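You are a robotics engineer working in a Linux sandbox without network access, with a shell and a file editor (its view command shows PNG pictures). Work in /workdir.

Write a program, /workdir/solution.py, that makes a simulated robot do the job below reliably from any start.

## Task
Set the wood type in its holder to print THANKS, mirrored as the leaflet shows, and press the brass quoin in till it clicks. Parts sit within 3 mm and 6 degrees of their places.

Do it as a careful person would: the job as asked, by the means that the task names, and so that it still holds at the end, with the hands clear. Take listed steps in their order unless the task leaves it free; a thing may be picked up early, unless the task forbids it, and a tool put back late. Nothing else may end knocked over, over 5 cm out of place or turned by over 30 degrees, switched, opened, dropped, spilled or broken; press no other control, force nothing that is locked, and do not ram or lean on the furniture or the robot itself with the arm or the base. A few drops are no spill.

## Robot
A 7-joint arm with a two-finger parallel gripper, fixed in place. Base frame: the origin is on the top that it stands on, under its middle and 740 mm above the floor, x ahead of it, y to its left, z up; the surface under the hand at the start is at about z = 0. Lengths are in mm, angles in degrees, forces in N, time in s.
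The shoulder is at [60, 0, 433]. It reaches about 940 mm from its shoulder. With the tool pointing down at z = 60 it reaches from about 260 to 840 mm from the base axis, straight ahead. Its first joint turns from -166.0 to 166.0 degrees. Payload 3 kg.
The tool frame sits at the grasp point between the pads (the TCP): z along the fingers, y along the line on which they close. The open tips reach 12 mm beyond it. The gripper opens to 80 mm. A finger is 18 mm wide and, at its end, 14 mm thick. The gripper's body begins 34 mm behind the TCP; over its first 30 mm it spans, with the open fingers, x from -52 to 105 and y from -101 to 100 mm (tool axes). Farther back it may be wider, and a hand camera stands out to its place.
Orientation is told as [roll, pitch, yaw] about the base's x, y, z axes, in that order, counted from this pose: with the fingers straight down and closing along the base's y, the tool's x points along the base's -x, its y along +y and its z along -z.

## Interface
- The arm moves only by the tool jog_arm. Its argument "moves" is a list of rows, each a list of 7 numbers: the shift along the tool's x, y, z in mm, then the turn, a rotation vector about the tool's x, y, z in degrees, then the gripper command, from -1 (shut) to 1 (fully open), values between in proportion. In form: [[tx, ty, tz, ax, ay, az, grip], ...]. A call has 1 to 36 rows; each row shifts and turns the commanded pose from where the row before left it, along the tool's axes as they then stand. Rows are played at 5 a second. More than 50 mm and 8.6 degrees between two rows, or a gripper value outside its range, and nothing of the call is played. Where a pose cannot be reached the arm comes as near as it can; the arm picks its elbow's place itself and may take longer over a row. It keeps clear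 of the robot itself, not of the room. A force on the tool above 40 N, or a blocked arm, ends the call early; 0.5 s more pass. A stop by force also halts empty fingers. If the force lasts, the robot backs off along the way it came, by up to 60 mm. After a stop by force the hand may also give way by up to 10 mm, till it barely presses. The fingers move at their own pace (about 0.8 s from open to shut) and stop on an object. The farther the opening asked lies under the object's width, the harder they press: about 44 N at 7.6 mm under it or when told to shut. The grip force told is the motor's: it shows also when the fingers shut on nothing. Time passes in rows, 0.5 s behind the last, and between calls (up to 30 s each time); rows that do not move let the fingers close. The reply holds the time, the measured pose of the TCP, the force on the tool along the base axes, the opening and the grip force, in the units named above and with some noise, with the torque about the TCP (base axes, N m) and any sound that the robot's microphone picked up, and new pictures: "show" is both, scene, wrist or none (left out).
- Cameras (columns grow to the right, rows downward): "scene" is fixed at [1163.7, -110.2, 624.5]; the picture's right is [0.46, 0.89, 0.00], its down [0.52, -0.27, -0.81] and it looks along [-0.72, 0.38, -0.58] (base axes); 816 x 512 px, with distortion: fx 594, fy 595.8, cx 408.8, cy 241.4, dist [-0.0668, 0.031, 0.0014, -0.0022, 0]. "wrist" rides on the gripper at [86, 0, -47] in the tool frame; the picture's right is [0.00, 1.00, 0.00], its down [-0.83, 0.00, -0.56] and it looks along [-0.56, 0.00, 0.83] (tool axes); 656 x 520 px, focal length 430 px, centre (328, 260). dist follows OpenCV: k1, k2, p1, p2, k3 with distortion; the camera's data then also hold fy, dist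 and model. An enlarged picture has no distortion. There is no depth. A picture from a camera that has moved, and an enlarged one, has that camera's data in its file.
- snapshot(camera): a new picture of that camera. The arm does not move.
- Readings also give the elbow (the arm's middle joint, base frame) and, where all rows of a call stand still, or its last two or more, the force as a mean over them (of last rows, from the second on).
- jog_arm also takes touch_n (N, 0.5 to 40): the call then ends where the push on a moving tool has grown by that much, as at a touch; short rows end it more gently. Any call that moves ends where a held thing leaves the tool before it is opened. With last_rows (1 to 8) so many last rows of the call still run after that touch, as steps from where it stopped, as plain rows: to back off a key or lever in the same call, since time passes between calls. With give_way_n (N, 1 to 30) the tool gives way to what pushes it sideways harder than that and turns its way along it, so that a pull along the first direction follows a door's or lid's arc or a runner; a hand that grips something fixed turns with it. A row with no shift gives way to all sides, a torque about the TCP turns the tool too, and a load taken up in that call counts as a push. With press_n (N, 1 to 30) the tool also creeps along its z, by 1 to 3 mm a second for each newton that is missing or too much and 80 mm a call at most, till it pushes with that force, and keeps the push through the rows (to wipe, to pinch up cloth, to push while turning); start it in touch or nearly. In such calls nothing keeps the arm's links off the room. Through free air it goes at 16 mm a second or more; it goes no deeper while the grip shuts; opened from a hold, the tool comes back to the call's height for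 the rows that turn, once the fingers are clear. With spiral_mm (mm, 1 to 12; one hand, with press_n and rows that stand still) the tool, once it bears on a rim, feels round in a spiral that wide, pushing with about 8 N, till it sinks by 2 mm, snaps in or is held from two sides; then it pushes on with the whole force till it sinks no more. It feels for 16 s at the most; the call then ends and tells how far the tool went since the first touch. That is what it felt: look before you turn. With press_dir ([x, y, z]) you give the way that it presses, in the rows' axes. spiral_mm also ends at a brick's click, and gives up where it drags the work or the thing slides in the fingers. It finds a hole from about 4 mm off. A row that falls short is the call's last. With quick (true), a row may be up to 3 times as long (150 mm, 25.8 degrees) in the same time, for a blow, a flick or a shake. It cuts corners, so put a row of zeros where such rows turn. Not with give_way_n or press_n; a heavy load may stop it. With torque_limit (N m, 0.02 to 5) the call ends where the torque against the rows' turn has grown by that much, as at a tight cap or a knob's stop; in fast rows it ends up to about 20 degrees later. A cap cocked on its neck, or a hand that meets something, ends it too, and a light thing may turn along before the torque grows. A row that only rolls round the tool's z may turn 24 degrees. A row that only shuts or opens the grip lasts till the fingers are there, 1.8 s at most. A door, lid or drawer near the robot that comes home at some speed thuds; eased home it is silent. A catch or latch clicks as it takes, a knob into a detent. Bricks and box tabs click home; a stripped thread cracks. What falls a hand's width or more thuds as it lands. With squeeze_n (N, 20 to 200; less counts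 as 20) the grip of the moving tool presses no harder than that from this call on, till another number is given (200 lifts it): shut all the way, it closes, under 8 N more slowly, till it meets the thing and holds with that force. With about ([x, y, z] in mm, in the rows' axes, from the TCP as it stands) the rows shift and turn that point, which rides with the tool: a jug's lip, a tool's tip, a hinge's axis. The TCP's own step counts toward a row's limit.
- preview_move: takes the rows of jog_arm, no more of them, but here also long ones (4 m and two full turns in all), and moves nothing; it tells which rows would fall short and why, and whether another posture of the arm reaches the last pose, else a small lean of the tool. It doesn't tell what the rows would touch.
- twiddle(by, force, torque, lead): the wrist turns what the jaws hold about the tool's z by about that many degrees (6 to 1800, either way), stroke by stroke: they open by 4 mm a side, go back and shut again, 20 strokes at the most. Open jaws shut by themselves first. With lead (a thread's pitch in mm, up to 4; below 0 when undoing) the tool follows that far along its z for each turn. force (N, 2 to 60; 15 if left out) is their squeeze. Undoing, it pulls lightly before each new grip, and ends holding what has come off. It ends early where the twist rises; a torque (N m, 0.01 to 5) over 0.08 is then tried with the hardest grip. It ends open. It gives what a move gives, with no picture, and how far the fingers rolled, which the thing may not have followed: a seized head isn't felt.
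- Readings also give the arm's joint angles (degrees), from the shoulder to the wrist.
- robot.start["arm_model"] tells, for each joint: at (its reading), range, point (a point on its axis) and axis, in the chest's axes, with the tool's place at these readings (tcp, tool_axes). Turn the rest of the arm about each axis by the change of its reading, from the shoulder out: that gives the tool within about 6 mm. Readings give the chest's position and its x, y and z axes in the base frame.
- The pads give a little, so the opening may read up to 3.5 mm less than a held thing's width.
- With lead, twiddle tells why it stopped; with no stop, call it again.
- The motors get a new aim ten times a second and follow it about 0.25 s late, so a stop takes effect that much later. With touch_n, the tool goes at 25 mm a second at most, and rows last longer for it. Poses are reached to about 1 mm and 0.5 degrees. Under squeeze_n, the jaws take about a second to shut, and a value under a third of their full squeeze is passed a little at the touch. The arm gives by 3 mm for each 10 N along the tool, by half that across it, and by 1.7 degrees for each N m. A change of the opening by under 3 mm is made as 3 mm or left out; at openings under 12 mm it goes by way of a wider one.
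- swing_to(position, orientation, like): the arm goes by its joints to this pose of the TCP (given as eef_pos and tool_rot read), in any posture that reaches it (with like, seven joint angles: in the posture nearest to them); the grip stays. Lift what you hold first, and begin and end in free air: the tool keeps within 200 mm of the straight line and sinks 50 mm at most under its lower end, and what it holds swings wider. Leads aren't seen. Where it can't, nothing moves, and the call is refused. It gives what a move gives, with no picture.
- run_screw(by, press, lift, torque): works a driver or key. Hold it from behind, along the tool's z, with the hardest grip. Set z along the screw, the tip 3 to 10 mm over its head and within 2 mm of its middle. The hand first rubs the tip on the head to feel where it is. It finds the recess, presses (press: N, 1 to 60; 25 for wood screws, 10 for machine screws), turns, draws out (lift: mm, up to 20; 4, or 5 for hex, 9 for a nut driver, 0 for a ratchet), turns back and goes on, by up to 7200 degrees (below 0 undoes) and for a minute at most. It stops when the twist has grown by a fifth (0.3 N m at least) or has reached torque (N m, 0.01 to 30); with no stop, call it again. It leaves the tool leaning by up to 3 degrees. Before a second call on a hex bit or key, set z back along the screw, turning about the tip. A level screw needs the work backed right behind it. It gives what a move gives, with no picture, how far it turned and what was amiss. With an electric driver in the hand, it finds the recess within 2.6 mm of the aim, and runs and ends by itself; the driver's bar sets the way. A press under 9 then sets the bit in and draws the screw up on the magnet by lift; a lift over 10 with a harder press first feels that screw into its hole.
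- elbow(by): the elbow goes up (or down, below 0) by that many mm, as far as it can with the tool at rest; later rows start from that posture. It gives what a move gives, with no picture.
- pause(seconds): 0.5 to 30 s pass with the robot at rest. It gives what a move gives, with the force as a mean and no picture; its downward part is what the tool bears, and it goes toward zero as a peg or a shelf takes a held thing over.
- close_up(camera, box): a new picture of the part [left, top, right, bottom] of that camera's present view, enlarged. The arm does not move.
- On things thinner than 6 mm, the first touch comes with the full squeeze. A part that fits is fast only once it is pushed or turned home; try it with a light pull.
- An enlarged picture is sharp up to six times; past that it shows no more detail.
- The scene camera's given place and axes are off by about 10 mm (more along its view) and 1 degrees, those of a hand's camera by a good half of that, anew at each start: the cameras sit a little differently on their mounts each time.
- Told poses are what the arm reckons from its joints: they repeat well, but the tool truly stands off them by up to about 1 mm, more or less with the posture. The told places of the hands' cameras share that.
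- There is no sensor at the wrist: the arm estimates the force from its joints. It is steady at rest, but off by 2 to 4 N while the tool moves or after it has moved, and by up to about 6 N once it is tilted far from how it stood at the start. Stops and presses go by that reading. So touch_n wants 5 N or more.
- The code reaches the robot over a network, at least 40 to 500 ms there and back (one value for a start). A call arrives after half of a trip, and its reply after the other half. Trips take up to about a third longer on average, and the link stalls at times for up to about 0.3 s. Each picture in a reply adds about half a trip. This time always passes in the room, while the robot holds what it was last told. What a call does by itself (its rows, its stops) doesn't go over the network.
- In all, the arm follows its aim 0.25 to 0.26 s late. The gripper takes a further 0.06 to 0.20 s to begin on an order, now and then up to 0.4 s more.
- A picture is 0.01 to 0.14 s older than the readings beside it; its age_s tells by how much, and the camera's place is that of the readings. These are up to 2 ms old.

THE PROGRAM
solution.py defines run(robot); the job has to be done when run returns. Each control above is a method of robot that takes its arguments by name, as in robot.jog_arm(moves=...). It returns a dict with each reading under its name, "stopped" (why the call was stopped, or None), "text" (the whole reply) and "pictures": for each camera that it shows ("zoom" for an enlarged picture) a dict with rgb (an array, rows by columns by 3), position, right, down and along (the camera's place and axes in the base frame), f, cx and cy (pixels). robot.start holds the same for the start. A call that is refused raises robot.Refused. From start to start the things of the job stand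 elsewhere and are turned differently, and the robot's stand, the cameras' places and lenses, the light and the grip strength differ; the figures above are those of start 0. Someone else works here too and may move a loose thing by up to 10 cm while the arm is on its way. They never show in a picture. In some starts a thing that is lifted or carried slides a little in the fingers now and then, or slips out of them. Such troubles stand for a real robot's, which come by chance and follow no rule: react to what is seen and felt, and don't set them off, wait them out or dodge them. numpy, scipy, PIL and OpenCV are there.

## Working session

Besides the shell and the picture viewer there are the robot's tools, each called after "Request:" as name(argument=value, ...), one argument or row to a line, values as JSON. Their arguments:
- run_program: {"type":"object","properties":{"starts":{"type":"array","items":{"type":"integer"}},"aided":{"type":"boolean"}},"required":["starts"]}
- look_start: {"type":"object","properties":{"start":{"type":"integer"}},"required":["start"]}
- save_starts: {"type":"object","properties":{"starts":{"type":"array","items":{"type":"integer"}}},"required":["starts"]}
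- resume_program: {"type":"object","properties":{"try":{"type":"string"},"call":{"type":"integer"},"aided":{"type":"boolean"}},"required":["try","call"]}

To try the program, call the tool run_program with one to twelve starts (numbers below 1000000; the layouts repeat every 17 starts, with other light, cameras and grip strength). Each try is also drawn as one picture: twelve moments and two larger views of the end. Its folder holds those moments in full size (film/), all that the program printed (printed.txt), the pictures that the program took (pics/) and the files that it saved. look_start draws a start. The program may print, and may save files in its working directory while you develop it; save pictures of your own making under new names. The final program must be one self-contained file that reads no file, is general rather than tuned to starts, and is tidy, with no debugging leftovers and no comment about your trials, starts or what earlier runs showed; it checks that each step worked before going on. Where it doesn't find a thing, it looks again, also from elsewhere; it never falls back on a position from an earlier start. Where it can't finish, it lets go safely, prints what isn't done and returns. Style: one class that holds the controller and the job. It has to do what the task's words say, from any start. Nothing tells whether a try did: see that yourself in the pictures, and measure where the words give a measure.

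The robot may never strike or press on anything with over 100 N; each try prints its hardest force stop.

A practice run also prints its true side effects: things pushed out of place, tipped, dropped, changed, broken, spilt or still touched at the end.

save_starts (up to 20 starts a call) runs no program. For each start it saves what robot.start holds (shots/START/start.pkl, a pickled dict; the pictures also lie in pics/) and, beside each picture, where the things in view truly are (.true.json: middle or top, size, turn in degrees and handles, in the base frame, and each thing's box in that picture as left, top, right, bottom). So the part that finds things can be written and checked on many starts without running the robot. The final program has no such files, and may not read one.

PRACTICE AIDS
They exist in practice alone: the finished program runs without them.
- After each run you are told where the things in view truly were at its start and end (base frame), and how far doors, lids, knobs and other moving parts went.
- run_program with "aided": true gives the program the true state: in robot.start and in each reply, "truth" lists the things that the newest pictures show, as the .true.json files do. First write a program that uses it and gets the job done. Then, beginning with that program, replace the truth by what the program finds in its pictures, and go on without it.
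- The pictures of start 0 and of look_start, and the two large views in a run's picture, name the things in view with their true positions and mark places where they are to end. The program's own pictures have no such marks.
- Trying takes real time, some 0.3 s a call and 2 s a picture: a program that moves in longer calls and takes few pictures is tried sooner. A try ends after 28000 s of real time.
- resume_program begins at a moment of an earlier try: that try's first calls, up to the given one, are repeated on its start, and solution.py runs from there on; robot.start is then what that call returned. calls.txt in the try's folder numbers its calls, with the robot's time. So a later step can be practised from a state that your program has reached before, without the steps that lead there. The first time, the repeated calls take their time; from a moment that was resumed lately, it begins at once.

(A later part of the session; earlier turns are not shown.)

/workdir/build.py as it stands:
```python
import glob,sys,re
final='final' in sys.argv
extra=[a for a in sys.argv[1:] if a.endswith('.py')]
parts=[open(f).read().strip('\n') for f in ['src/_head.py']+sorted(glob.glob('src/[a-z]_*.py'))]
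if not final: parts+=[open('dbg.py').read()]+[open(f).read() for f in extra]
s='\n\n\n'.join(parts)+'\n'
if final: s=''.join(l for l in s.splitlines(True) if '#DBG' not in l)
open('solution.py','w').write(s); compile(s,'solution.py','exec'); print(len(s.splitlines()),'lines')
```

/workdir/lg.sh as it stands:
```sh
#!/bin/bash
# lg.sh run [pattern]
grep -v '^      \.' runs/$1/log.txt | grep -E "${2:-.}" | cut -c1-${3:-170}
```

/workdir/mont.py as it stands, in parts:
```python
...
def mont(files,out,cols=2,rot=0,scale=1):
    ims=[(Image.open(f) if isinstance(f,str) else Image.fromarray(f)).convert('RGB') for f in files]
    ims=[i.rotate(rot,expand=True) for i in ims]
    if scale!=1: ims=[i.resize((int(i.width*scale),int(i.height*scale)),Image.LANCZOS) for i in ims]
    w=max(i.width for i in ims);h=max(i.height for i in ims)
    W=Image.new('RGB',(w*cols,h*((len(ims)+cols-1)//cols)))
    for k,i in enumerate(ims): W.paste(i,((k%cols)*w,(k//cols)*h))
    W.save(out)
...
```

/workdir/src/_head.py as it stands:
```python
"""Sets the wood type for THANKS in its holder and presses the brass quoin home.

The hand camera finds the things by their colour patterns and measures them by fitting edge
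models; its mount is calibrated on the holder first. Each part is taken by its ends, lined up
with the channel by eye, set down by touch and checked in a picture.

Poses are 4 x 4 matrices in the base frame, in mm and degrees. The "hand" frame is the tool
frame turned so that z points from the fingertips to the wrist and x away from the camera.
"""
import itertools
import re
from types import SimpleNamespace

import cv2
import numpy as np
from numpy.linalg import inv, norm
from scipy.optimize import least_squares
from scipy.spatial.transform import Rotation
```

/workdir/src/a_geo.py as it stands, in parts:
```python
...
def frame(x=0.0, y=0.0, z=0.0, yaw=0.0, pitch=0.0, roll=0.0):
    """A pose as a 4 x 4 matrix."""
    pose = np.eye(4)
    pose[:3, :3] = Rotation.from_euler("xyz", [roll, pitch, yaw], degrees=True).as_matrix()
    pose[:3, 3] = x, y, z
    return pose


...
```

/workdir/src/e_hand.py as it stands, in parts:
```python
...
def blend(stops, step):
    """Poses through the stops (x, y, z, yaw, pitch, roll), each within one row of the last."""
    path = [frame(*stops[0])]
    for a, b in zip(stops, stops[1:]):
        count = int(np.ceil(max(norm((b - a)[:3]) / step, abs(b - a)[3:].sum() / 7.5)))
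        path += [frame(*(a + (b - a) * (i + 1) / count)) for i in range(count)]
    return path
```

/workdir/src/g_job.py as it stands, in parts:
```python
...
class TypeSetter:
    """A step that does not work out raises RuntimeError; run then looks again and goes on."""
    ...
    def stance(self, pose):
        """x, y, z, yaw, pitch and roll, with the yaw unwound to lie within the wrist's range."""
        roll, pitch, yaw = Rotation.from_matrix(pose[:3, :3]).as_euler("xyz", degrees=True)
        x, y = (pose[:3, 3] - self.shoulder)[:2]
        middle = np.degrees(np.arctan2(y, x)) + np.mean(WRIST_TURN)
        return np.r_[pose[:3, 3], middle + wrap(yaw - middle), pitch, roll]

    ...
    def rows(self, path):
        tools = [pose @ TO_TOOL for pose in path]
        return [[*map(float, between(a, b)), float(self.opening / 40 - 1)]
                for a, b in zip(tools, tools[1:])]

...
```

View /workdir/start0/pics/000_scene.png

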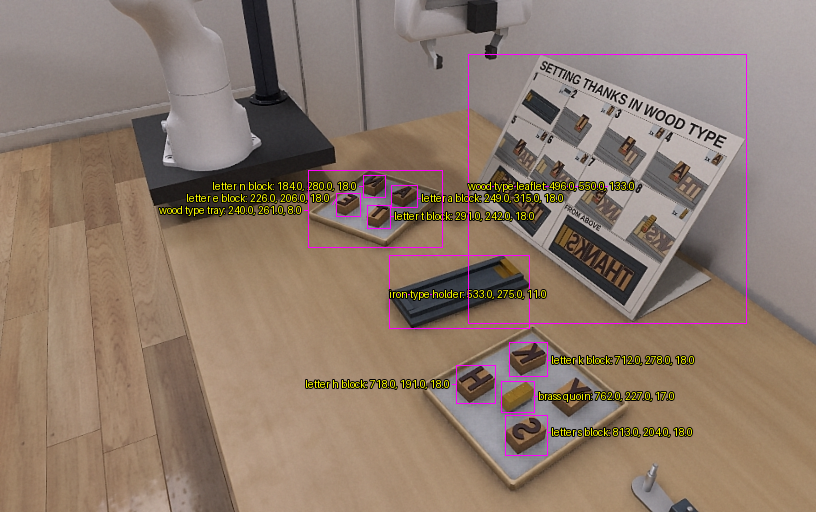

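```bash
cd /workdir; ./lg.sh 011_start3 . 190 | head -120
```

```text
2s p0 leaflet 0.89 <414.3 547.0 0.0 y1.0>
2s p0 holder 0.76 <467.5 307.5 0.0 y-77.5>
14s p1 holder 0.85 <450.0 312.5 0.0 y-78.8>
14s p1 cal 0.80 0.12 [-0.0 1.2 -7.7 -0.2 -0.2 -0.0] <453.4 312.7 0.0 y-79.1>
20s p2 cal 0.89 0.20 [-0.1 0.7 -8.6 0.1 -0.4 -0.0] <452.0 308.4 0.0 y-79.1>
25s p3 cal 0.97 0.60 [-1.7 3.3 -8.4 0.1 -0.4 -0.3] <455.1 308.7 0.0 y-78.8>
31s p4 cal 0.91 0.59 [-1.8 3.6 -8.5 0.2 -0.4 0.2] <455.0 308.7 0.0 y-79.3>
36s p5 cal 0.87 0.56 [-1.6 3.6 -8.6 0.2 -0.5 0.1] <455.0 308.9 0.0 y-79.2>
36s p5 leaflet 0.90 <418.3 543.0 0.0 y1.0>
36s p5   part T 0.91 0.97 <219.8 180.2 6.3 y-5.3>
36s p5   part K 0.88 0.94 <642.0 320.2 5.9 y18.3>
36s p5   part Y 0.85 0.92 <717.1 353.4 5.7 y26.3>
36s p5   part H 0.82 0.96 <670.9 237.7 5.7 y25.0>
36s p5   part A 0.79 0.95 <236.5 263.3 5.5 y-15.9>
36s p5   part N 0.65 0.89 <164.4 279.4 6.0 y-6.3>
36s p5   part quoin 0.87 0.81 <702.8 284.3 6.2 y23.3>
43s p6   holder fit 0.90 604 [0.2 0.4 -0.1 0.0 0.0 -0.0]
43s p6 plan T 22.50 False side/pitch [0.0 0.0 24.4 -180.0 -15.0] pick [219.8 180.2 30.7 174.7 -15.0 0.0] put [469.8 233.6 36.3 100.8 -15.0 0.0]
50s p7   hover fit 0.96 166 [0.1 0.4 0.5 -0.0 -0.1 0.0] <219.9 180.6 6.7 y-5.3>
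53s p7   at pick [-0.2 -0.1 0.1 0.2 0.0 0.2]
61s p8   held fit 0.58 115 [0.7 -0.2 -0.3 -0.0 -0.0 -0.0]
61s p8   holder fit 0.87 258 [-0.5 -0.0 -0.1 0.0 -0.0 -0.0]
61s p8   off [-2.1 -0.7 58.5 0.1 0.0 0.2]
65s p9   held fit 0.74 115 [-0.5 0.1 -0.2 -0.0 -0.0 -0.0]
65s p9   holder fit 0.79 318 [-0.2 -0.3 -0.1 0.0 -0.0 0.0]
65s p9   off [-3.8 0.2 13.2 -0.0 0.0 0.2]
67s p9    ! stopped in row 4: touch  F [0.3, -0.5, 0.2] w 41.10
67s p9   depth [-3.4 0.5 7.2 -0.0 -0.0 0.2]
69s p9   depth [-3.7 0.2 0.3 -0.1 -0.0 -0.2]
71s p9   slid [-0.5 0.4 0.4 -0.0 0.1 -0.3]
79s p10   holder fit 0.86 609 [0.4 -0.1 -0.2 0.0 -0.0 0.0]
79s p10   row T 0.99 [-0.3 -0.1 0.7 -0.0 -0.0 -0.2]
79s p10 plan H 0.00 False side/pitch [0.0 0.0 22.5 0.0 0.0] pick [670.9 237.7 28.2 25.0 0.0 0.0] put [464.4 259.5 34.0 100.8 0.0 0.0]
85s p11   hover fit 0.89 203 [0.5 0.6 0.4 -0.0 0.2 0.2] <671.1 238.5 6.1 y25.3>
88s p11   at pick [-0.0 0.0 -0.7 0.2 -0.0 -0.1]
96s p12   held fit 0.64 150 [-0.0 0.0 0.8 -0.0 0.0 -0.0]
96s p12   holder fit 0.80 278 [-0.3 0.2 0.4 0.0 -0.0 -0.0]
96s p12   off [-3.3 -0.4 59.2 -0.1 -0.1 0.0]
100s p13   held fit 0.58 151 [2.0 0.0 -1.3 0.0 -0.0 -0.0]
100s p13   holder fit 0.68 219 [-0.4 0.2 -0.2 -0.0 -0.0 0.0]
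100s p13   off [-5.2 0.4 11.7 0.1 0.2 -0.0]
103s p13   depth [-4.3 -0.3 -0.6 -0.0 0.1 0.0]
105s p13    ! stopped in row 7: touch  F [1.2, 1.6, 0.8] w 41.30
105s p13   slid [-1.3 -0.5 -0.7 -0.0 0.2 0.0]
112s p14   holder fit 0.87 675 [1.4 -0.1 0.8 0.0 0.0 -0.0]
112s p14   row T 0.97 [0.0 -0.1 -0.4 0.0 0.1 0.0]
112s p14   row H 0.97 [-0.1 -0.2 0.0 0.0 0.2 0.1]
112s p14 plan A 0.00 False side/pitch [0.0 0.0 22.5 -180.0 0.0] pick [236.5 263.3 28.0 164.1 0.0 0.0] put [459.4 287.1 35.0 100.8 0.0 0.0]
118s p15   hover fit 0.92 191 [0.5 0.7 1.0 -0.0 -0.1 -0.3] <237.2 263.8 6.5 y-16.2>
121s p15   at pick [0.1 0.1 -0.2 0.2 -0.2 0.2]
124s p15    ! stopped in row 4: the held thing left the tool; the commanded pose is now the measured one  F [0.8, 0.3, 0.0] w 33.30
124s p15 SETBACK the A slipped out of the fingers
128s p16   holder fit 0.92 657 [-0.2 0.1 -0.1 0.0 0.0 0.0]
128s p16   row T 0.98 [0.1 -0.1 -0.4 -0.1 0.0 0.1]
128s p16   row H 0.98 [0.0 -0.2 -0.1 0.1 0.1 -0.0]
131s p17   part A 0.92 0.98 <238.2 277.7 6.5 y-22.7>
131s p17   part E 0.77 0.95 <148.0 196.5 6.4 y-13.0>
131s p17   part N 0.71 0.91 <165.0 279.8 6.6 y-6.2>
131s p17 plan A 8.00 False side/pitch [0.0 0.0 23.6 0.0 8.0] pick [238.2 277.7 30.1 -22.7 8.0 -0.0] put [459.5 287.3 36.1 -79.2 8.0 0.0]
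141s p18   hover fit 0.00 191 [0.0 0.0 0.0 -0.0 0.0 -0.0] <238.2 277.7 6.5 y-22.7>
141s p18 SETBACK the A is not where it was
144s p19   holder fit 0.90 657 [-0.3 -0.4 -0.2 0.0 0.0 -0.0]
144s p19   row T 1.00 [0.1 -0.1 0.0 -0.0 0.0 0.1]
144s p19   row H 0.94 [0.1 -0.2 -0.2 0.1 0.1 -0.0]
149s p20   part A 0.87 0.88 <203.0 200.0 5.8 y-22.9>
149s p20   part N 0.62 0.79 <164.2 279.7 6.5 y-6.4>
149s p20   part A 0.55 0.18 <119.6 203.2 5.8 y-104.9>
149s p20 SETBACK the arm cannot take the A to its place
157s p21   holder fit 0.89 655 [-0.1 0.1 0.2 0.0 0.0 0.0]
157s p21   row T 1.00 [0.1 -0.1 -0.1 -0.1 0.0 0.1]
157s p21   row H 0.93 [0.1 -0.1 0.4 0.0 0.1 0.1]
157s p21 SETBACK the arm cannot take the A to its place
164s p22   holder fit 0.90 655 [0.2 -0.0 -0.3 0.0 0.0 -0.0]
164s p22   row T 1.00 [-0.1 -0.1 0.6 -0.1 0.0 0.1]
164s p22   row H 0.96 [0.1 -0.2 0.1 0.0 0.2 0.0]
164s p22 SETBACK the arm cannot take the A to its place
172s p23   holder fit 0.89 655 [0.1 0.1 0.2 0.0 -0.0 -0.0]
172s p23   row T 1.00 [-0.2 -0.1 0.4 -0.0 0.0 0.1]
172s p23   row H 0.96 [0.0 -0.1 -0.1 0.0 0.2 0.1]
172s p23 SETBACK the arm cannot take the A to its place
178s p24   holder fit 0.89 657 [-0.1 0.0 0.3 0.0 -0.0 -0.0]
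178s p24   row T 1.00 [-0.2 -0.1 0.1 -0.1 0.0 0.0]
178s p24   row H 0.96 [-0.0 -0.1 -0.2 0.0 0.1 0.0]
178s p24 SETBACK the arm cannot take the A to its place
185s p25   holder fit 0.89 651 [0.0 -0.2 0.1 0.0 0.0 0.0]
185s p25   row T 1.00 [-0.2 -0.1 0.0 -0.0 -0.0 0.1]
185s p25   row H 0.96 [-0.0 -0.1 -0.3 0.0 0.1 0.1]
185s p25 SETBACK the arm cannot take the A to its place
192s p26   holder fit 0.90 656 [-0.1 0.1 -0.0 0.0 -0.0 0.0]
192s p26   row T 1.00 [-0.2 -0.1 0.1 -0.1 0.0 0.0]
192s p26   row H 0.96 [0.0 -0.2 -0.8 0.1 0.1 -0.0]
192s p26 SETBACK the arm cannot take the A to its place
199s p27   holder fit 0.89 657 [0.3 0.1 -0.2 0.0 -0.0 -0.0]
199s p27   row T 1.00 [-0.1 -0.1 -0.1 -0.1 -0.0 -0.0]
199s p27   row H 0.97 [0.0 -0.2 -0.4 0.0 0.2 0.0]
199s p27 SETBACK the arm cannot take the A to its place
204s p28   holder fit 0.90 655 [-0.1 -0.0 0.1 0.0 -0.0 -0.0]
204s p28   row T 1.00 [-0.0 -0.1 -0.1 -0.0 -0.0 0.1]
204s p28   row H 0.97 [-0.1 -0.2 -0.3 0.0 0.2 0.0]
204s p28 SETBACK the arm cannot take the A to its place
213s p29   holder fit 0.91 656 [-0.2 0.1 -0.0 0.0 0.0 0.0]
213s p29   row T 1.00 [-0.0 -0.1 0.0 -0.0 -0.0 0.1]
213s p29   row H 0.97 [0.0 -0.2 -0.1 0.1 0.2 -0.0]
213s p29 SETBACK the arm cannot take the A to its place
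219s p30   holder fit 0.89 659 [0.1 -0.1 -0.3 0.0 -0.0 0.0]
219s p30   row T 1.00 [-0.1 -0.1 0.3 -0.0 0.0 0.2]
219s p30   row H 0.97 [-0.0 -0.2 -0.2 0.1 0.1 0.0]
219s p30 SETBACK the arm cannot take the A to its place
225s p31   holder fit 0.89 655 [0.3 0.0 0.3 0.0 0.0 0.0]
225s p31   row T 1.00 [-0.0 -0.1 -0.3 -0.1 -0.0 0.1]
225s p31   row H 0.96 [-0.1 -0.2 0.3 0.0 0.2 -0.0]
225s p31 SETBACK the arm cannot take the A to its place
```

```bash
cd /workdir; ./lg.sh 011_start12 . 190 | tail -45; ls runs/011_start12 | head -100 | tr '\n' ' '
```

```text
266s p36   row A 0.99 [0.0 0.1 1.1 -0.1 -0.0 -0.1]
266s p36   row N 0.91 [0.3 -0.0 -0.5 0.1 0.3 -0.1]
266s p36   row K 1.00 [0.3 -0.1 -0.4 -0.0 -0.1 -0.1]
266s p36   row S 1.00 [0.2 -0.1 0.1 0.1 0.2 0.2]
266s p36 plan quoin 14.00 False side/pitch [-3.5 0.0 22.5 0.0 0.0] pick [608.3 -357.7 28.5 130.7 0.0 0.0] put [465.5 -79.5 34.9 -115.8 0.0 0.0]
271s p37   hover fit 0.98 94 [0.5 0.0 0.6 0.0 -0.0 0.2] <605.6 -354.7 6.6 y131.0>
274s p37   at pick [-0.4 0.3 0.1 -0.4 0.2 -0.2]
286s p38   held fit 0.64 63 [-0.7 0.0 0.1 0.0 0.0 -0.0]
286s p38   holder fit 0.66 275 [-0.5 -0.1 -0.2 -0.0 -0.0 0.1]
286s p38   off [-0.8 -0.6 57.9 -0.0 -0.4 -0.0]
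290s p39   held fit 0.70 63 [-0.9 -0.2 0.6 0.0 -0.0 -0.0]
290s p39   holder fit 0.86 110 [-0.2 -0.1 -0.1 0.0 -0.0 -0.0]
290s p39   off [-1.9 -0.4 13.8 0.2 0.1 0.0]
292s p39    ! stopped in row 6: touch  F [1.4, -0.3, -0.1] w 41.10
292s p39   depth [-1.2 0.3 2.4 -0.3 -0.2 0.0]
299s p40   holder fit 0.95 808 [1.0 0.3 -0.7 0.1 0.0 -0.1]
299s p40   row T 1.00 [-0.4 -0.1 0.8 -0.1 0.1 0.0]
299s p40   row H 0.97 [-0.1 -0.1 0.1 0.1 0.2 0.0]
299s p40   row A 0.99 [-0.1 0.2 2.3 -0.1 -0.1 0.0]
299s p40   row N 0.99 [0.3 -0.3 -0.0 0.1 -0.0 0.0]
299s p40   row K 1.00 [0.5 -0.2 0.8 0.0 0.1 -0.0]
299s p40   row S 1.00 [0.6 -0.1 1.1 0.1 0.2 0.1]
302s p41   holder fit 0.78 309 [0.4 -0.1 0.7 0.1 0.0 0.2]
306s p41    ! stopped in row 8: touch  F [0.8, -0.1, 1.4] w 0.00
306s p41   top [-0.3 0.2 2.1 -0.0 0.2 0.3]
308s p41    ! stopped in row 9: touch {'heard': 'snap'} F [2.0, -0.5, -0.3] w 0.00
308s p41   pressed 20 [-0.7 0.3 1.0 -0.0 0.2 0.3]
313s p42   holder fit 0.97 710 [-0.2 0.2 0.3 0.1 0.0 -0.0]
316s p43   part T 0.58 0.15 <354.7 -62.7 6.2 y131.4>
320s p44   part Y 0.87 0.91 <676.1 -348.7 5.8 y-46.1>
320s p44   part E 0.85 0.93 <216.3 6.8 6.2 y-52.3>
329s p46   part Y 0.93 0.86 <675.9 -347.6 5.8 y-46.3>
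329s p46   part Y 0.56 0.05 <441.9 -257.6 6.4 y-38.9>
333s p47   part Y 0.88 0.96 <675.6 -347.9 6.3 y-46.3>
333s p47   part T 0.57 0.07 <519.9 -92.2 6.2 y-18.7>
343s p49   part E 0.84 0.82 <215.2 7.2 6.1 y-52.6>
348s p50   part E 0.91 0.95 <215.5 6.9 6.0 y-52.2>
348s p50 SETBACK the T is nowhere to be seen
352s p51   holder fit 0.57 507 [-0.9 0.0 -0.3 -0.0 0.0 -0.1]
352s p51   row T 0.96 [0.3 -0.3 -0.0 0.0 -0.0 0.1]
352s p51   row H 0.97 [0.4 -0.2 0.2 0.1 0.1 -0.0]
352s p51   row A 0.96 [0.3 0.2 2.3 -0.0 0.0 -0.0]
352s p51   row N 0.83 [0.9 -0.2 0.1 0.1 0.1 -0.2]
352s p51   row K 0.92 [1.1 -0.3 0.3 0.0 0.1 -0.2]
352s p51   row S 1.00 [1.2 -0.2 0.4 0.1 0.2 0.1]
calls.txt film film.png log.txt o006.jpg o007.jpg o008.jpg o009.jpg o010.jpg o011.jpg o012.jpg o013.jpg o014.jpg o015.jpg o016.jpg o017.jpg o018.jpg o019.jpg o020.jpg o021.jpg o022.jpg o023.jpg o024.jpg o025.jpg o026.jpg o027.jpg o029.jpg o030.jpg o032.jpg o033.jpg o034.jpg o035.jpg o036.jpg o037.jpg o038.jpg o039.jpg o040.jpg o041.jpg o042.jpg o051.jpg pics printed.txt solution.py v001.pkl v002.pkl v003.pkl v004.pkl v005.pkl v006.pkl v007.pkl v008.pkl v009.pkl v010.pkl v011.pkl v012.pkl v013.pkl v014.pkl v015.pkl v016.pkl v017.pkl v018.pkl v019.pkl v020.pkl v021.pkl v022.pkl v023.pkl v024.pkl v025.pkl v026.pkl v027.pkl v028.pkl v029.pkl v030.pkl v031.pkl v032.pkl v033.pkl v034.pkl v035.pkl v036.pkl v037.pkl v038.pkl v039.pkl v040.pkl v041.pkl v042.pkl v043.pkl v044.pkl v045.pkl v046.pkl v047.pkl v048.pkl v049.pkl v050.pkl v051.pkl 
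```

```bash
cd /workdir; python3 -c "
from mont import mont
mont(['runs/011_start12/o042.jpg','runs/011_start12/o051.jpg','runs/011_start3/o012.jpg','runs/011_start3/o013.jpg'],'/tmp/m.png',2,scale=0.6)"; cat mont.py; cat runs/011_start12/printed.txt
```

```text
import sys
from PIL import Image
def mont(files,out,cols=2,rot=0,scale=1):
    ims=[(Image.open(f) if isinstance(f,str) else Image.fromarray(f)).convert('RGB') for f in files]
    ims=[i.rotate(rot,expand=True) for i in ims]
    if scale!=1: ims=[i.resize((int(i.width*scale),int(i.height*scale)),Image.LANCZOS) for i in ims]
    w=max(i.width for i in ims);h=max(i.height for i in ims)
    W=Image.new('RGB',(w*cols,h*((len(ims)+cols-1)//cols)))
    for k,i in enumerate(ims): W.paste(i,((k%cols)*w,(k//cols)*h))
    W.save(out)
if __name__=='__main__':
    mont(sys.argv[4:],sys.argv[1],int(sys.argv[2]),int(sys.argv[3]))
Setback: the S is not where it was.
Setback: the T is nowhere to be seen.
THANKS is set and the quoin has clicked.
```

View /tmp/m.png

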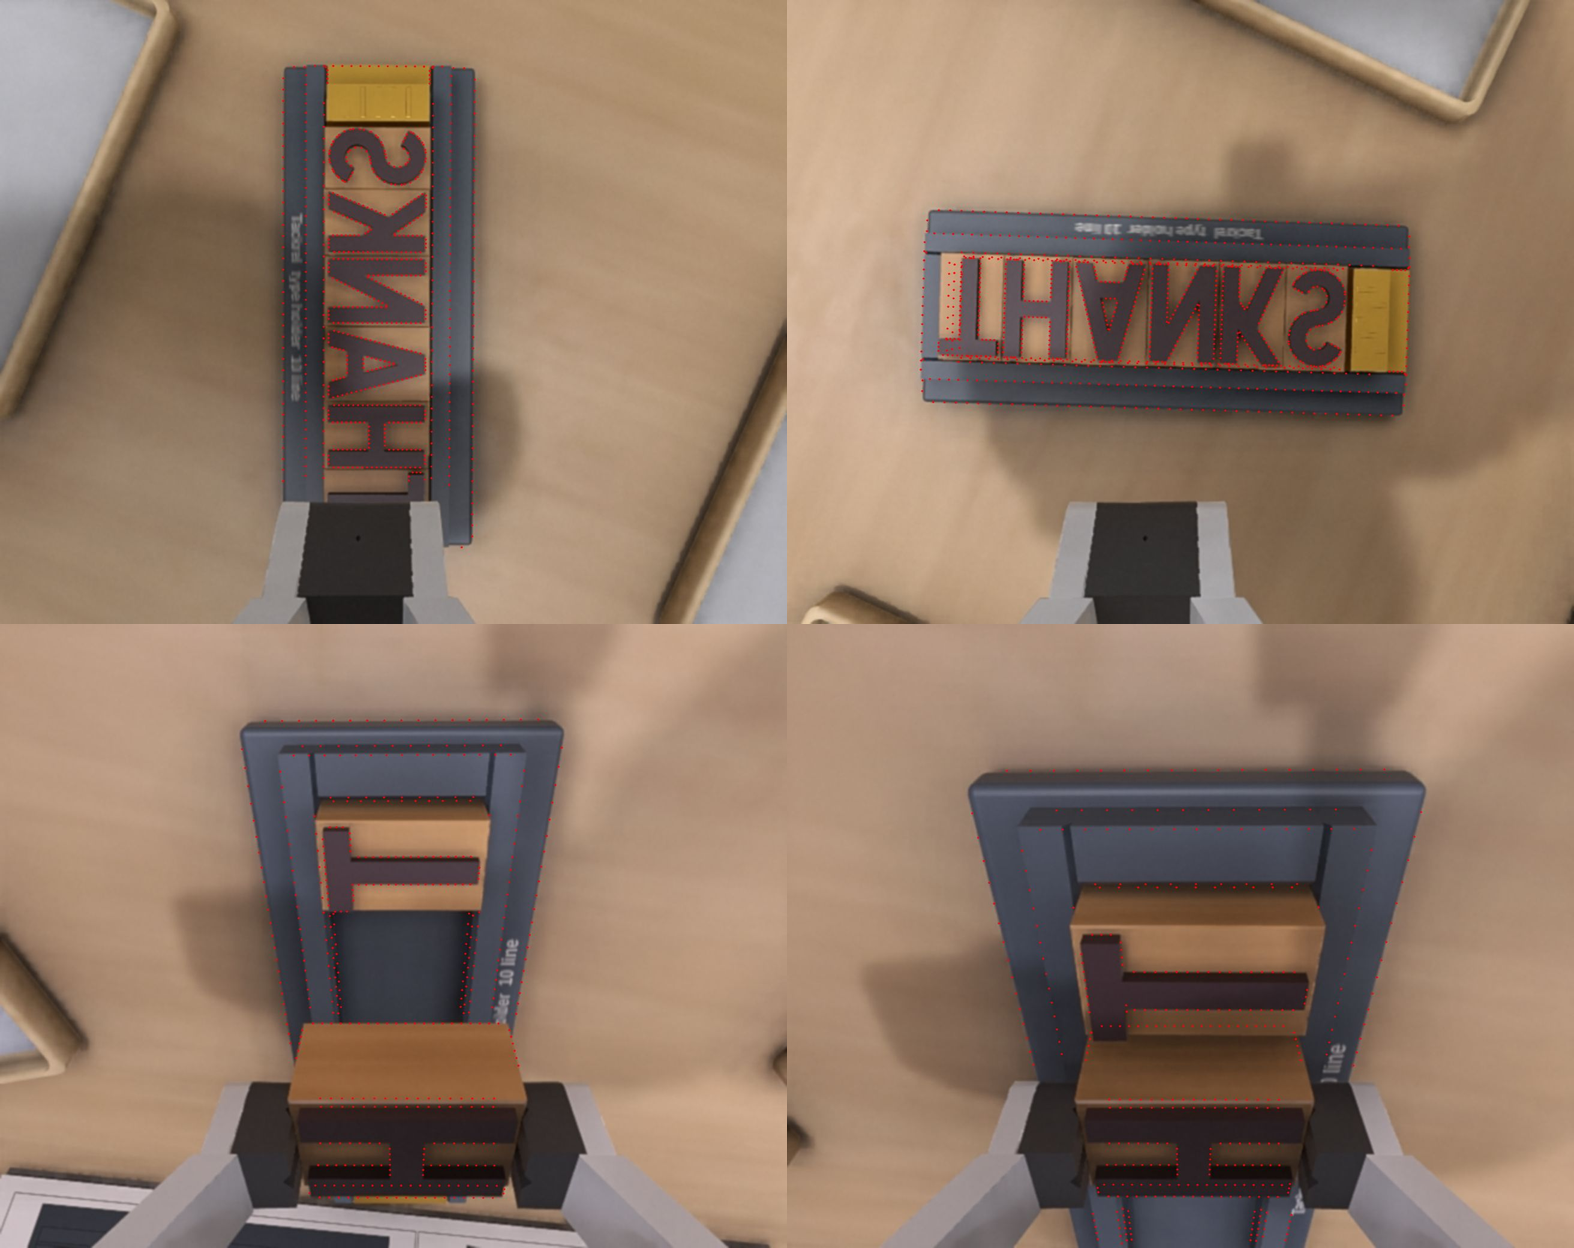

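```bash
cd /workdir; cat > x_plate.py <<'E'
def run(robot):
    s=TypeSetter(robot)
    print(robot.start['arm_model']); print(robot.start['chest position'])
    def pv(goal):
        up=goal.copy(); up[2,3]=260
        path=blend([s.stance(s.hand),s.stance(up),s.stance(goal)],45)
        picks = np.unique(np.linspace(0, len(path) - 1, 30).round().astype(int))
        r=robot.preview_move(moves=s.rows([path[i] for i in picks]))
        return r
    def scan(label,f,lo,hi):
        r=pv(f(lo)); 
        if 'would fall short' not in r: print(label,'free even at',lo); return
        r2=pv(f(hi))
        if 'would fall short' in r2: print(label,'blocked even at',hi,r2['text'][:300]); return
        for _ in range(7):
            m=(lo+hi)/2; q=pv(f(m))
            if 'would fall short' in q: lo=m; r=q
            else: hi=m
        print(label,round(hi,1),r['text'][:260])
    for y in (0,120,180):
        for z in (28,):
            scan(f'yaw0 y{y} z{z} x>',lambda x:frame(x,y,z,0),150,400)
            scan(f'yaw90 y{y} z{z} x>',lambda x:frame(x,y,z,90),150,400)
            scan(f'yaw180 y{y} z{z} x>',lambda x:frame(x,y,z,180),150,400)
    for x in (60,120):
        scan(f'yaw0 x{x} y>',lambda y:frame(x,y,28,0),200,450)
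        scan(f'yaw90 x{x} y>',lambda y:frame(x,y,28,90),200,450)
E
python3 build.py x_plate.py
```

```text
1126 lines
```

Request:
run_program(
  starts=[3],
)

```text
start 3: the program ran to its end; ended at 20 s after 117 calls; force stops 0; side effects: none; picture: runs/012_start3/film.png
truly, at the start (base frame, mm): iron type holder middle [455.0, 310.0, 11.0], turned -79.0 degrees; letter t block middle [220.0, 182.0, 18.0], turned -5.0 degrees; letter h block middle [671.0, 240.0, 18.0], turned 25.0 degrees; letter a block middle [237.0, 265.0, 18.0], turned -16.0 degrees; letter n block middle [165.0, 281.0, 18.0], turned -6.0 degrees; letter k block middle [642.0, 322.0, 18.0], turned 18.0 degrees; letter s block middle [759.0, 277.0, 18.0], turned 20.0 degrees; brass quoin middle [703.0, 286.0, 17.0], turned 23.0 degrees; wood type leaflet middle [418.0, 545.0, 133.0], turned 0.0 degrees; wood type tray middle [194.0, 230.0, 8.0], turned -10.0 degrees; letter e block middle [148.0, 197.0, 18.0], turned -13.0 degrees
truly, at the end (base frame, mm): iron type holder middle [455.0, 310.0, 11.0], turned -79.0 degrees; letter t block middle [220.0, 182.0, 18.0], turned -5.0 degrees; letter h block middle [671.0, 240.0, 18.0], turned 25.0 degrees; letter a block middle [237.0, 265.0, 18.0], turned -16.0 degrees; letter n block middle [165.0, 281.0, 18.0], turned -6.0 degrees; letter k block middle [642.0, 322.0, 18.0], turned 18.0 degrees; letter s block middle [759.0, 277.0, 18.0], turned 20.0 degrees; brass quoin middle [703.0, 286.0, 17.0], turned 23.0 degrees; wood type leaflet middle [418.0, 545.0, 133.0], turned 0.0 degrees; wood type tray middle [194.0, 230.0, 8.0], turned -10.0 degrees; letter e block middle [148.0, 197.0, 18.0], turned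 -13.0 degrees
 the arm would meet the robot's body; short by 27.0 mm and 6.0 degrees; another posture of the arm reaches the last pose)
yaw180 y0 z28 x> 355.1 would fall short: row 26, 27, 28, 29 (row 26: joint 4 at its end (1 is at the shoulder); short by 26.0 mm and 0.0 degrees; another posture of the arm reaches the last pose)
yaw0 y120 z28 x> 329.7 would fall short: row 10, 11, 12, 13 (row 10: joint 4 at its end (1 is at the shoulder); short by 27.0 mm and 0.0 degrees; another posture of the arm reaches the last pose)
yaw90 y120 z28 x> 329.7 would fall short: row 16 (row 16: joint 4 at its end (1 is at the shoulder); short by 27.0 mm and 0.0 degrees; another posture of the arm reaches the last pose)
yaw180 y120 z28 x> 329.7 would fall short: row 26, 27, 28, 29 (row 26: joint 4 at its end (1 is at the shoulder); short by 27.0 mm and 0.0 degrees; another posture of the arm reaches the last pose)
yaw0 y180 z28 x> 292.6 would fall short: row 9, 10, 11, 12 (row 9: joint 4 at its end (1 is at the shoulder); short by 27.0 mm and 0.0 degrees; another posture of the arm reaches the last pose)
yaw90 y180 z28 x> 292.6 would fall short: row 16, 17, 18, 19 (row 16: joint 4 at its end (1 is at the shoulder); short by 27.0 mm and 0.0 degrees; another posture of the arm reaches the last pose)
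yaw180 y180 z28 x> 292.6 would fall short: row 26, 27, 28, 29 (row 26: joint 4 at its end (1 is at the shoulder); short by 27.0 mm and 0.0 degrees; another posture of the arm reaches the last pose)
yaw0 x60 y> 317.2 would fall short: row 14 (row 14: the arm would meet the robot's body; short by 33.0 mm and 0.0 degrees; no clear posture reaches the last pose from here; it does with the tool turned by [-15.0, 0.0, 0.0] degrees about the base axes)
yaw90 x60 y> 327.0 would fall short: row 19 (row 19: the arm would meet the robot's body; short by 5.0 mm and 0.0 degrees; no clear posture reaches the last pose from here; it does with the tool turned by [-11.0, -11.0, 0.0] degrees about the base axes)
yaw0 x120 y> 317.2 would fall short: row 13 (row 13: the arm would meet the robot's body; short by 33.0 mm and 0.0 degrees; no clear posture reaches the last pose from here; it does with the tool turned by [-15.0, 0.0, 0.0] degrees about the base axes)
yaw90 x120 y> 327.0 would fall short: row 19 (row 19: the arm would meet the robot's body; short by 5.0 mm and 0.0 degrees; no clear posture reaches the last pose from here; it does with the tool turned by [-11.0, -11.0, 0.0] degrees about the base axes)
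```

```bash
cd /workdir; cat > x_plate.py <<'E'
def run(robot):
    s=TypeSetter(robot)
    out=open('out.txt','w')
    def pv(goal,up):
        path=blend([s.stance(s.hand),s.stance(up),s.stance(goal)],45)
        picks = np.unique(np.linspace(0, len(path) - 1, 30).round().astype(int))
        r=robot.preview_move(moves=s.rows([path[i] for i in picks]))
        return r
    def scan(label,f,lo,hi):
        up=f(hi)
        r=pv(f(lo),up); 
        if 'would fall short' not in r: print(label,'free even at',lo,file=out); return
        r2=pv(f(hi),up)
        if 'would fall short' in r2: print(label,'blocked even at',hi,r2['text'][:200],file=out); return
        for _ in range(7):
            m=(lo+hi)/2; q=pv(f(m),up)
            if 'would fall short' in q: lo=m; r=q
            else: hi=m
        print(label,round(hi,1),r['text'].split('(row')[1][:70],file=out)
    for y in (0,120,180):
        for z in (28,):
            scan(f'yaw0 y{y} z{z} x>',lambda x:frame(x,y,z,0),150,400)
            scan(f'yaw90 y{y} z{z} x>',lambda x:frame(x,y,z,90),150,400)
            scan(f'yaw180 y{y} z{z} x>',lambda x:frame(x,y,z,180),150,400)
            scan(f'yaw0 p30 y{y} z{z} x>',lambda x:frame(x,y,z,0,30),150,400)
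            scan(f'yaw180 p-15 y{y} z{z} x>',lambda x:frame(x,y,z,180,-15),150,400)
    for x in (60,120):
        for z in (28,100,200):
          scan(f'yaw0 x{x} z{z} y>',lambda y:frame(x,y,z,0),200,450)
          scan(f'yaw90 x{x} z{z} y>',lambda y:frame(x,y,z,90),200,450)
          scan(f'yaw270 x{x} z{z} y>',lambda y:frame(x,y,z,260),200,450)
    print(robot.start['arm_model'],file=out)
    out.close()
E
python3 build.py x_plate.py
```

```text
1132 lines
```

Request:
run_program(
  starts=[3],
)

```text
start 3: the program ran to its end; ended at 46 s after 281 calls; force stops 0; side effects: none; picture: runs/013_start3/film.png
truly, at the start (base frame, mm): iron type holder middle [455.0, 310.0, 11.0], turned -79.0 degrees; letter t block middle [220.0, 182.0, 18.0], turned -5.0 degrees; letter h block middle [671.0, 240.0, 18.0], turned 25.0 degrees; letter a block middle [237.0, 265.0, 18.0], turned -16.0 degrees; letter n block middle [165.0, 281.0, 18.0], turned -6.0 degrees; letter k block middle [642.0, 322.0, 18.0], turned 18.0 degrees; letter s block middle [759.0, 277.0, 18.0], turned 20.0 degrees; brass quoin middle [703.0, 286.0, 17.0], turned 23.0 degrees; wood type leaflet middle [418.0, 545.0, 133.0], turned 0.0 degrees; wood type tray middle [194.0, 230.0, 8.0], turned -10.0 degrees; letter e block middle [148.0, 197.0, 18.0], turned -13.0 degrees
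truly, at the end (base frame, mm): iron type holder middle [455.0, 310.0, 11.0], turned -79.0 degrees; letter t block middle [220.0, 182.0, 18.0], turned -5.0 degrees; letter h block middle [671.0, 240.0, 18.0], turned 25.0 degrees; letter a block middle [237.0, 265.0, 18.0], turned -16.0 degrees; letter n block middle [165.0, 281.0, 18.0], turned -6.0 degrees; letter k block middle [642.0, 322.0, 18.0], turned 18.0 degrees; letter s block middle [759.0, 277.0, 18.0], turned 20.0 degrees; brass quoin middle [703.0, 286.0, 17.0], turned 23.0 degrees; wood type leaflet middle [418.0, 545.0, 133.0], turned 0.0 degrees; wood type tray middle [194.0, 230.0, 8.0], turned -10.0 degrees; letter e block middle [148.0, 197.0, 18.0], turned -13.0 degrees
```

```bash
cd /workdir; cat runs/013_start3/out.txt
```

```text
yaw0 y0 z28 x> 255.5  16: the arm would meet the robot's body; short by 3.0 mm and 0.0 degr
yaw90 y0 z28 x> 259.4  17: the arm would meet the robot's body; short by 3.0 mm and 0.0 degr
yaw180 y0 z28 x> 204.7  29: the arm would meet the robot's body; short by 4.0 mm and 0.0 degr
yaw0 p30 y0 z28 x> 216.4  17: the arm would meet the robot's body; short by 5.0 mm and 0.0 degr
yaw180 p-15 y0 z28 x> 185.2  29: the arm would meet the robot's body; short by 4.0 mm and 0.0 degr
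yaw0 y120 z28 x> 255.5  14: the arm would meet the robot's body; short by 5.0 mm and 0.0 degr
yaw90 y120 z28 x> 249.6  17: joint 6 at its end (1 is at the shoulder); short by 4.0 mm and 0.
yaw180 y120 z28 x> 198.8  29: the arm would meet the robot's body; short by 4.0 mm and 0.0 degr
yaw0 p30 y120 z28 x> free even at 150
yaw180 p-15 y120 z28 x> 185.2  29: the arm would meet the robot's body; short by 4.0 mm and 0.0 degr
yaw0 y180 z28 x> 257.4  13: the arm would meet the robot's body; short by 3.0 mm and 0.0 degr
yaw90 y180 z28 x> 249.6  17: the arm would meet the robot's body; short by 4.0 mm and 0.0 degr
yaw180 y180 z28 x> 198.8  29: the arm would meet the robot's body; short by 4.0 mm and 0.0 degr
yaw0 p30 y180 z28 x> free even at 150
yaw180 p-15 y180 z28 x> 185.2  29: the arm would meet the robot's body; short by 4.0 mm and 0.0 degr
yaw0 x60 z28 y> 315.2  15: the arm would meet the robot's body; short by 4.0 mm and 0.0 degr
yaw90 x60 z28 y> 323.0  16: the arm would meet the robot's body; short by 5.0 mm and 0.0 degr
yaw270 x60 z28 y> 270.3  29: the arm would meet the robot's body; short by 3.0 mm and 0.0 degr
yaw0 x60 z100 y> 270.3  15: the arm would meet the robot's body; short by 3.0 mm and 0.0 degr
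yaw90 x60 z100 y> 225.4  19: the arm would meet the robot's body; short by 17.0 mm and 0.0 deg
yaw270 x60 z100 y> 233.2  29: the arm would meet the robot's body; short by 4.0 mm and 0.0 degr
yaw0 x60 z200 y> 270.3  14: the arm would meet the robot's body; short by 3.0 mm and 0.0 degr
yaw90 x60 z200 y> 270.3  18: the arm would meet the robot's body; short by 3.0 mm and 0.0 degr
yaw270 x60 z200 y> 270.3  29: joint 4, 7 at its end (1 is at the shoulder); short by 4.0 mm and
yaw0 x120 z28 y> 315.2  14: the arm would meet the robot's body; short by 4.0 mm and 0.0 degr
yaw90 x120 z28 y> 323.0  16: the arm would meet the robot's body; short by 5.0 mm and 0.0 degr
yaw270 x120 z28 y> 270.3  29: the arm would meet the robot's body; short by 3.0 mm and 0.0 degr
yaw0 x120 z100 y> 270.3  14: the arm would meet the robot's body; short by 3.0 mm and 0.0 degr
yaw90 x120 z100 y> 225.4  19: the arm would meet the robot's body; short by 9.0 mm and 0.0 degr
yaw270 x120 z100 y> 217.6  29: the arm would meet the robot's body; short by 4.0 mm and 0.0 degr
yaw0 x120 z200 y> 258.6  12: the arm would meet the robot's body; short by 4.0 mm and 0.0 degr
yaw90 x120 z200 y> 258.6  18: the arm would meet the robot's body; short by 4.0 mm and 0.0 degr
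yaw270 x120 z200 y> 274.2  29: joint 4, 7 at its end (1 is at the shoulder); short by 8.0 mm and
{'at': [49.47, 2.44, 0.24, 131.59, -0.01, 45.98, 49.8], 'range': [[-164.0, 164.0], [-99.0, 99.0], [-164.0, 164.0], [6.0, 174.0], [-164.0, 164.0], [-33.0, 179.0], [-209.0, 119.0]], 'point': [[60.0, 0.0, 0.0], [60.0, 0.0, 0.0], [68.7, 10.2, 315.7], [122.0, 73.1, 312.2], [337.6, 327.4, 104.7], [337.6, 327.4, 104.7], [394.5, 394.6, -2.3]], 'axis': [[0.0, 0.0, 1.0], [-0.7601, 0.6498, 0.0], [0.0277, 0.0323, 0.9991], [-0.7628, 0.6467, 0.0002], [0.4649, 0.5485, -0.695], [-0.7628, 0.6466, 0.0001], [-0.0002, -0.0001, -1.0]], 'slides': [False, False, False, False, False, False, False], 'tcp': [394.5, 394.6, -102.3], 'tool_axes': [[-1.0, 0.0015, 0.0002], [0.0015, 1.0, -0.0001], [-0.0002, -0.0001, -1.0]]}
```

```bash
cd /workdir; for r in 011_start12 011_start14 011_start5 011_start3; do echo $r; ./lg.sh $r 'held fit|plan' 100; done; cat t_held.py
```

```text
011_start12
42s p6 plan T 22.00 False side/pitch [0.0 0.0 25.0 0.0 22.0] pick [261.6 -50.9 31.2 -44.5 22.0 0.0] 
57s p8   held fit 0.82 97 [-0.2 -0.0 0.1 0.0 0.0 -0.0]
61s p9   held fit 0.93 97 [-0.1 0.0 0.1 0.0 0.0 -0.0]
73s p10 plan H 0.00 False side/pitch [0.0 0.0 22.5 0.0 0.0] pick [551.6 -338.5 28.7 -47.2 0.0 0.0] p
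88s p12   held fit 0.65 129 [-0.3 -0.0 -0.4 0.0 -0.0 -0.0]
92s p13   held fit 0.65 129 [-0.2 0.0 0.1 0.0 0.0 -0.0]
94s p14   held fit 0.66 129 [-0.0 -0.0 0.0 0.0 0.0 -0.0]
105s p15 plan A 0.00 False side/pitch [0.0 0.0 22.5 0.0 0.0] pick [327.5 3.0 28.9 -55.2 0.0 0.0] put
120s p17   held fit 0.64 131 [0.0 -0.1 -0.5 -0.0 0.0 0.0]
124s p18   held fit 0.55 131 [-0.1 0.0 0.0 -0.0 0.0 0.0]
135s p19 plan N 22.00 False side/pitch [0.0 0.0 25.0 0.0 22.0] pick [281.6 60.9 31.6 -45.4 22.0 0.0]
149s p21   held fit 0.83 129 [-0.4 -0.0 -0.3 0.0 0.0 0.0]
153s p22   held fit 0.84 129 [-0.0 0.0 0.0 0.0 0.0 -0.0]
163s p23 plan K 0.00 False side/pitch [0.0 0.0 22.5 0.0 0.0] pick [621.6 -286.2 28.6 -54.2 0.0 0.0] 
178s p25   held fit 0.52 123 [-0.4 0.1 -0.1 0.0 0.0 -0.0]
182s p26   held fit 0.52 123 [0.3 -0.1 -0.1 0.0 0.0 -0.0]
198s p28 plan S 0.00 False side/pitch [0.0 0.0 22.5 0.0 0.0] pick [614.1 -412.3 28.7 -52.0 0.0 0.0] 
214s p31 plan S 40.00 True side/pitch [0.0 0.0 22.5 -90.0 0.0] pick [639.6 -394.6 29.0 38.8 0.0 0.0]
236s p32 plan S 0.00 False side/pitch [0.0 0.0 22.5 0.0 0.0] pick [639.9 -394.3 29.0 90.0 0.0 0.0] p
251s p34   held fit 0.61 120 [-0.5 -0.1 0.3 -0.0 0.0 0.0]
255s p35   held fit 0.49 121 [0.8 0.2 -0.3 -0.0 0.0 -0.0]
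266s p36 plan quoin 14.00 False side/pitch [-3.5 0.0 22.5 0.0 0.0] pick [608.3 -357.7 28.5 130.7 0.0
286s p38   held fit 0.64 63 [-0.7 0.0 0.1 0.0 0.0 -0.0]
290s p39   held fit 0.70 63 [-0.9 -0.2 0.6 0.0 -0.0 -0.0]
011_start14
40s p6 plan T 0.00 False side/pitch [0.0 0.0 22.5 180.0 0.0] pick [656.2 420.2 28.3 76.2 0.0 0.0] pu
56s p8   held fit 0.66 113 [-0.0 0.1 0.5 -0.0 -0.0 -0.0]
60s p9   held fit 0.72 113 [0.3 0.0 0.2 -0.0 -0.0 -0.0]
71s p10 plan H 0.00 False side/pitch [0.0 0.0 22.5 360.0 0.0] pick [331.1 107.3 28.3 55.5 0.0 0.0] p
87s p12   held fit 0.65 153 [0.3 -0.3 -0.3 0.0 0.0 -0.0]
91s p13   held fit 0.57 153 [-0.1 0.0 0.1 0.0 0.0 -0.0]
103s p14 plan A 12.00 False side/pitch [0.0 0.0 23.6 180.0 -8.0] pick [736.2 391.0 29.0 65.5 -8.0 -0
119s p16   held fit 0.45 139 [-0.2 0.2 0.5 0.0 -0.0 0.0]
123s p17   held fit 0.47 144 [-2.8 0.6 -1.2 0.0 -0.0 0.0]
135s p18 plan N 126.00 True side/pitch [0.0 0.0 25.5 290.0 36.0] pick [762.7 459.8 31.6 185.4 36.0 0
167s p19 plan N 0.00 False side/pitch [0.0 0.0 22.5 360.0 0.0] pick [657.2 421.7 28.6 0.0 0.0 0.0] p
182s p21   held fit 0.39 162 [0.6 -0.3 -0.2 -0.0 0.0 0.0]
195s p22 plan N 0.00 False side/pitch [0.0 0.0 22.5 360.0 0.0] pick [658.2 423.6 28.1 0.7 0.0 0.0] p
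209s p24   held fit 0.50 161 [-1.0 -0.3 -0.3 0.0 0.0 -0.0]
214s p25   held fit 0.45 160 [-0.1 0.0 0.1 0.0 0.0 -0.0]
216s p26   held fit 0.44 160 [0.0 0.0 -0.0 0.0 0.0 -0.0]
227s p27 plan K 0.00 False side/pitch [0.0 0.0 22.5 180.0 0.0] pick [397.7 51.0 28.8 48.5 0.0 0.0] p
244s p29   held fit 0.61 142 [0.3 0.2 -0.3 0.0 -0.0 -0.0]
248s p30   held fit 0.50 147 [-2.3 0.1 -1.6 0.0 0.0 0.0]
251s p31   held fit 0.50 148 [-0.1 -0.0 -0.1 0.0 0.0 0.0]
262s p32 plan S 22.00 False side/pitch [0.0 0.0 25.0 360.0 22.0] pick [274.1 29.8 30.7 50.4 22.0 0.0
278s p34   held fit 0.77 140 [-0.1 -0.3 -0.2 -0.0 0.0 0.0]
282s p35   held fit 0.73 140 [-0.1 0.0 0.2 0.0 0.0 0.0]
285s p36   held fit 0.75 140 [0.0 0.0 -0.2 0.0 0.0 0.0]
296s p37 plan quoin 14.00 False side/pitch [-3.5 0.0 22.5 360.0 0.0] pick [324.7 47.8 28.2 53.5 0.0 
311s p39   held fit 0.69 64 [-1.4 -0.6 0.3 -0.0 0.0 0.0]
315s p40   held fit 0.72 63 [-1.0 -0.1 0.2 -0.0 4.6 0.0]
011_start5
45s p6 plan T 0.00 False side/pitch [0.0 0.0 22.5 180.0 0.0] pick [691.0 375.8 28.8 57.0 0.0 0.0] pu
63s p8   held fit 0.67 115 [-0.2 -0.2 0.1 -0.0 -0.0 -0.0]
67s p9   held fit 0.59 115 [0.0 -0.0 0.1 -0.0 -0.0 -0.0]
79s p10 plan H 0.00 False side/pitch [0.0 0.0 22.5 360.0 0.0] pick [376.5 138.3 28.6 56.4 0.0 0.0] p
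96s p12   held fit 0.67 155 [0.3 0.1 -0.5 -0.0 0.0 0.0]
101s p13   held fit 0.60 155 [-0.0 -0.0 0.0 -0.0 0.0 0.0]
103s p14   held fit 0.61 155 [0.0 0.0 -0.0 -0.0 0.0 0.0]
114s p15 plan A 22.50 False side/pitch [0.0 0.0 24.4 180.0 -15.0] pick [756.7 321.8 30.7 46.1 -15.0 
132s p17   held fit 0.52 139 [-0.3 -0.2 -0.7 0.0 -0.0 0.0]
137s p18   held fit 0.40 137 [-1.1 -0.2 -0.3 -0.0 -0.0 -0.0]
155s p19 plan A 14.00 False side/pitch [-3.5 0.0 22.5 360.0 0.0] pick [759.6 325.4 28.8 225.9 0.0 0.
176s p21   held fit 0.58 106 [-0.6 0.1 0.6 -0.0 0.0 0.0]
180s p22   held fit 0.54 108 [0.9 0.3 -0.5 -0.0 0.0 0.0]
183s p23   held fit 0.56 108 [0.1 0.0 -0.0 -0.0 0.0 0.0]
194s p24 plan N 80.00 False side/pitch [0.0 0.0 25.4 160.0 30.0] pick [805.0 378.3 31.1 215.6 30.0 0
216s p26   held fit 0.09 152 [-4.1 0.4 -2.1 -0.0 -3.4 -0.0]
011_start3
43s p6 plan T 22.50 False side/pitch [0.0 0.0 24.4 -180.0 -15.0] pick [219.8 180.2 30.7 174.7 -15.0 
61s p8   held fit 0.58 115 [0.7 -0.2 -0.3 -0.0 -0.0 -0.0]
65s p9   held fit 0.74 115 [-0.5 0.1 -0.2 -0.0 -0.0 -0.0]
79s p10 plan H 0.00 False side/pitch [0.0 0.0 22.5 0.0 0.0] pick [670.9 237.7 28.2 25.0 0.0 0.0] put
96s p12   held fit 0.64 150 [-0.0 0.0 0.8 -0.0 0.0 -0.0]
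100s p13   held fit 0.58 151 [2.0 0.0 -1.3 0.0 -0.0 -0.0]
112s p14 plan A 0.00 False side/pitch [0.0 0.0 22.5 -180.0 0.0] pick [236.5 263.3 28.0 164.1 0.0 0.0
131s p17 plan A 8.00 False side/pitch [0.0 0.0 23.6 0.0 8.0] pick [238.2 277.7 30.1 -22.7 8.0 -0.0] 
from dev import *
run='006_start2'
fits=[];T=frame(499.6,-202,0,27.5);HS=holder_shape({});mount=np.eye(4)
for n in range(1,6):
    v,st=rv(run,n); v.pose=v.told@mount; fits.append(fit_edges(v,HS,T,(14,14,12,0,0,2),(8,8,8,1,1,2))); mount,T,strain=solve_mount(fits)
    print(n,fits[-1].support.round(2),between(np.eye(4),mount).round(2),T[:2,3].round(2),heading(T).round(2),strain.round(2))
for n0,name in zip(range(6,36,5),'THANKS'):
    S=part_shape(name)
    v,st=rv(run,n0); v.pose=v.told@mount; v1,s1=rv(run,n0+1)
    g=fit_edges(v,S,st.hand@frame(0,0,-70.5),(3,3,0,0,0,4),(5,5,8,.1,.1,8)); print(name,'hover',g.pose[2,3].round(1),g.support.round(2),end=' | ')
    for n in range(n0+1,n0+4):
        v,st=rv(run,n); v.pose=v.told@mount; guess=st.hand@frame(0,0,-22.5)
        f=fit_edges(v,S,guess,(3,1,3,0,5,0),(3,.7,3,.5,5,.7)); f=fit_edges(v,S,f.pose,(0,)*6,(3,.7,3,.5,5,.7)); print(between(guess,f.pose).round(1),f.support.round(2),end=' ')
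    print()
```

```bash
cd /workdir; python3 -c "
from mont import mont
from PIL import Image
import numpy as np
fs=['011_start14/o039','011_start14/o040','011_start12/o038','011_start12/o039','011_start14/o017','011_start14/o021','011_start14/o030','011_start5/o026']
mont([np.array(Image.open('runs/'+f+'.jpg').crop((330,560,980,1040))) for f in fs],'/tmp/m.png',3,scale=0.9)"
```

```text
(no output)
```

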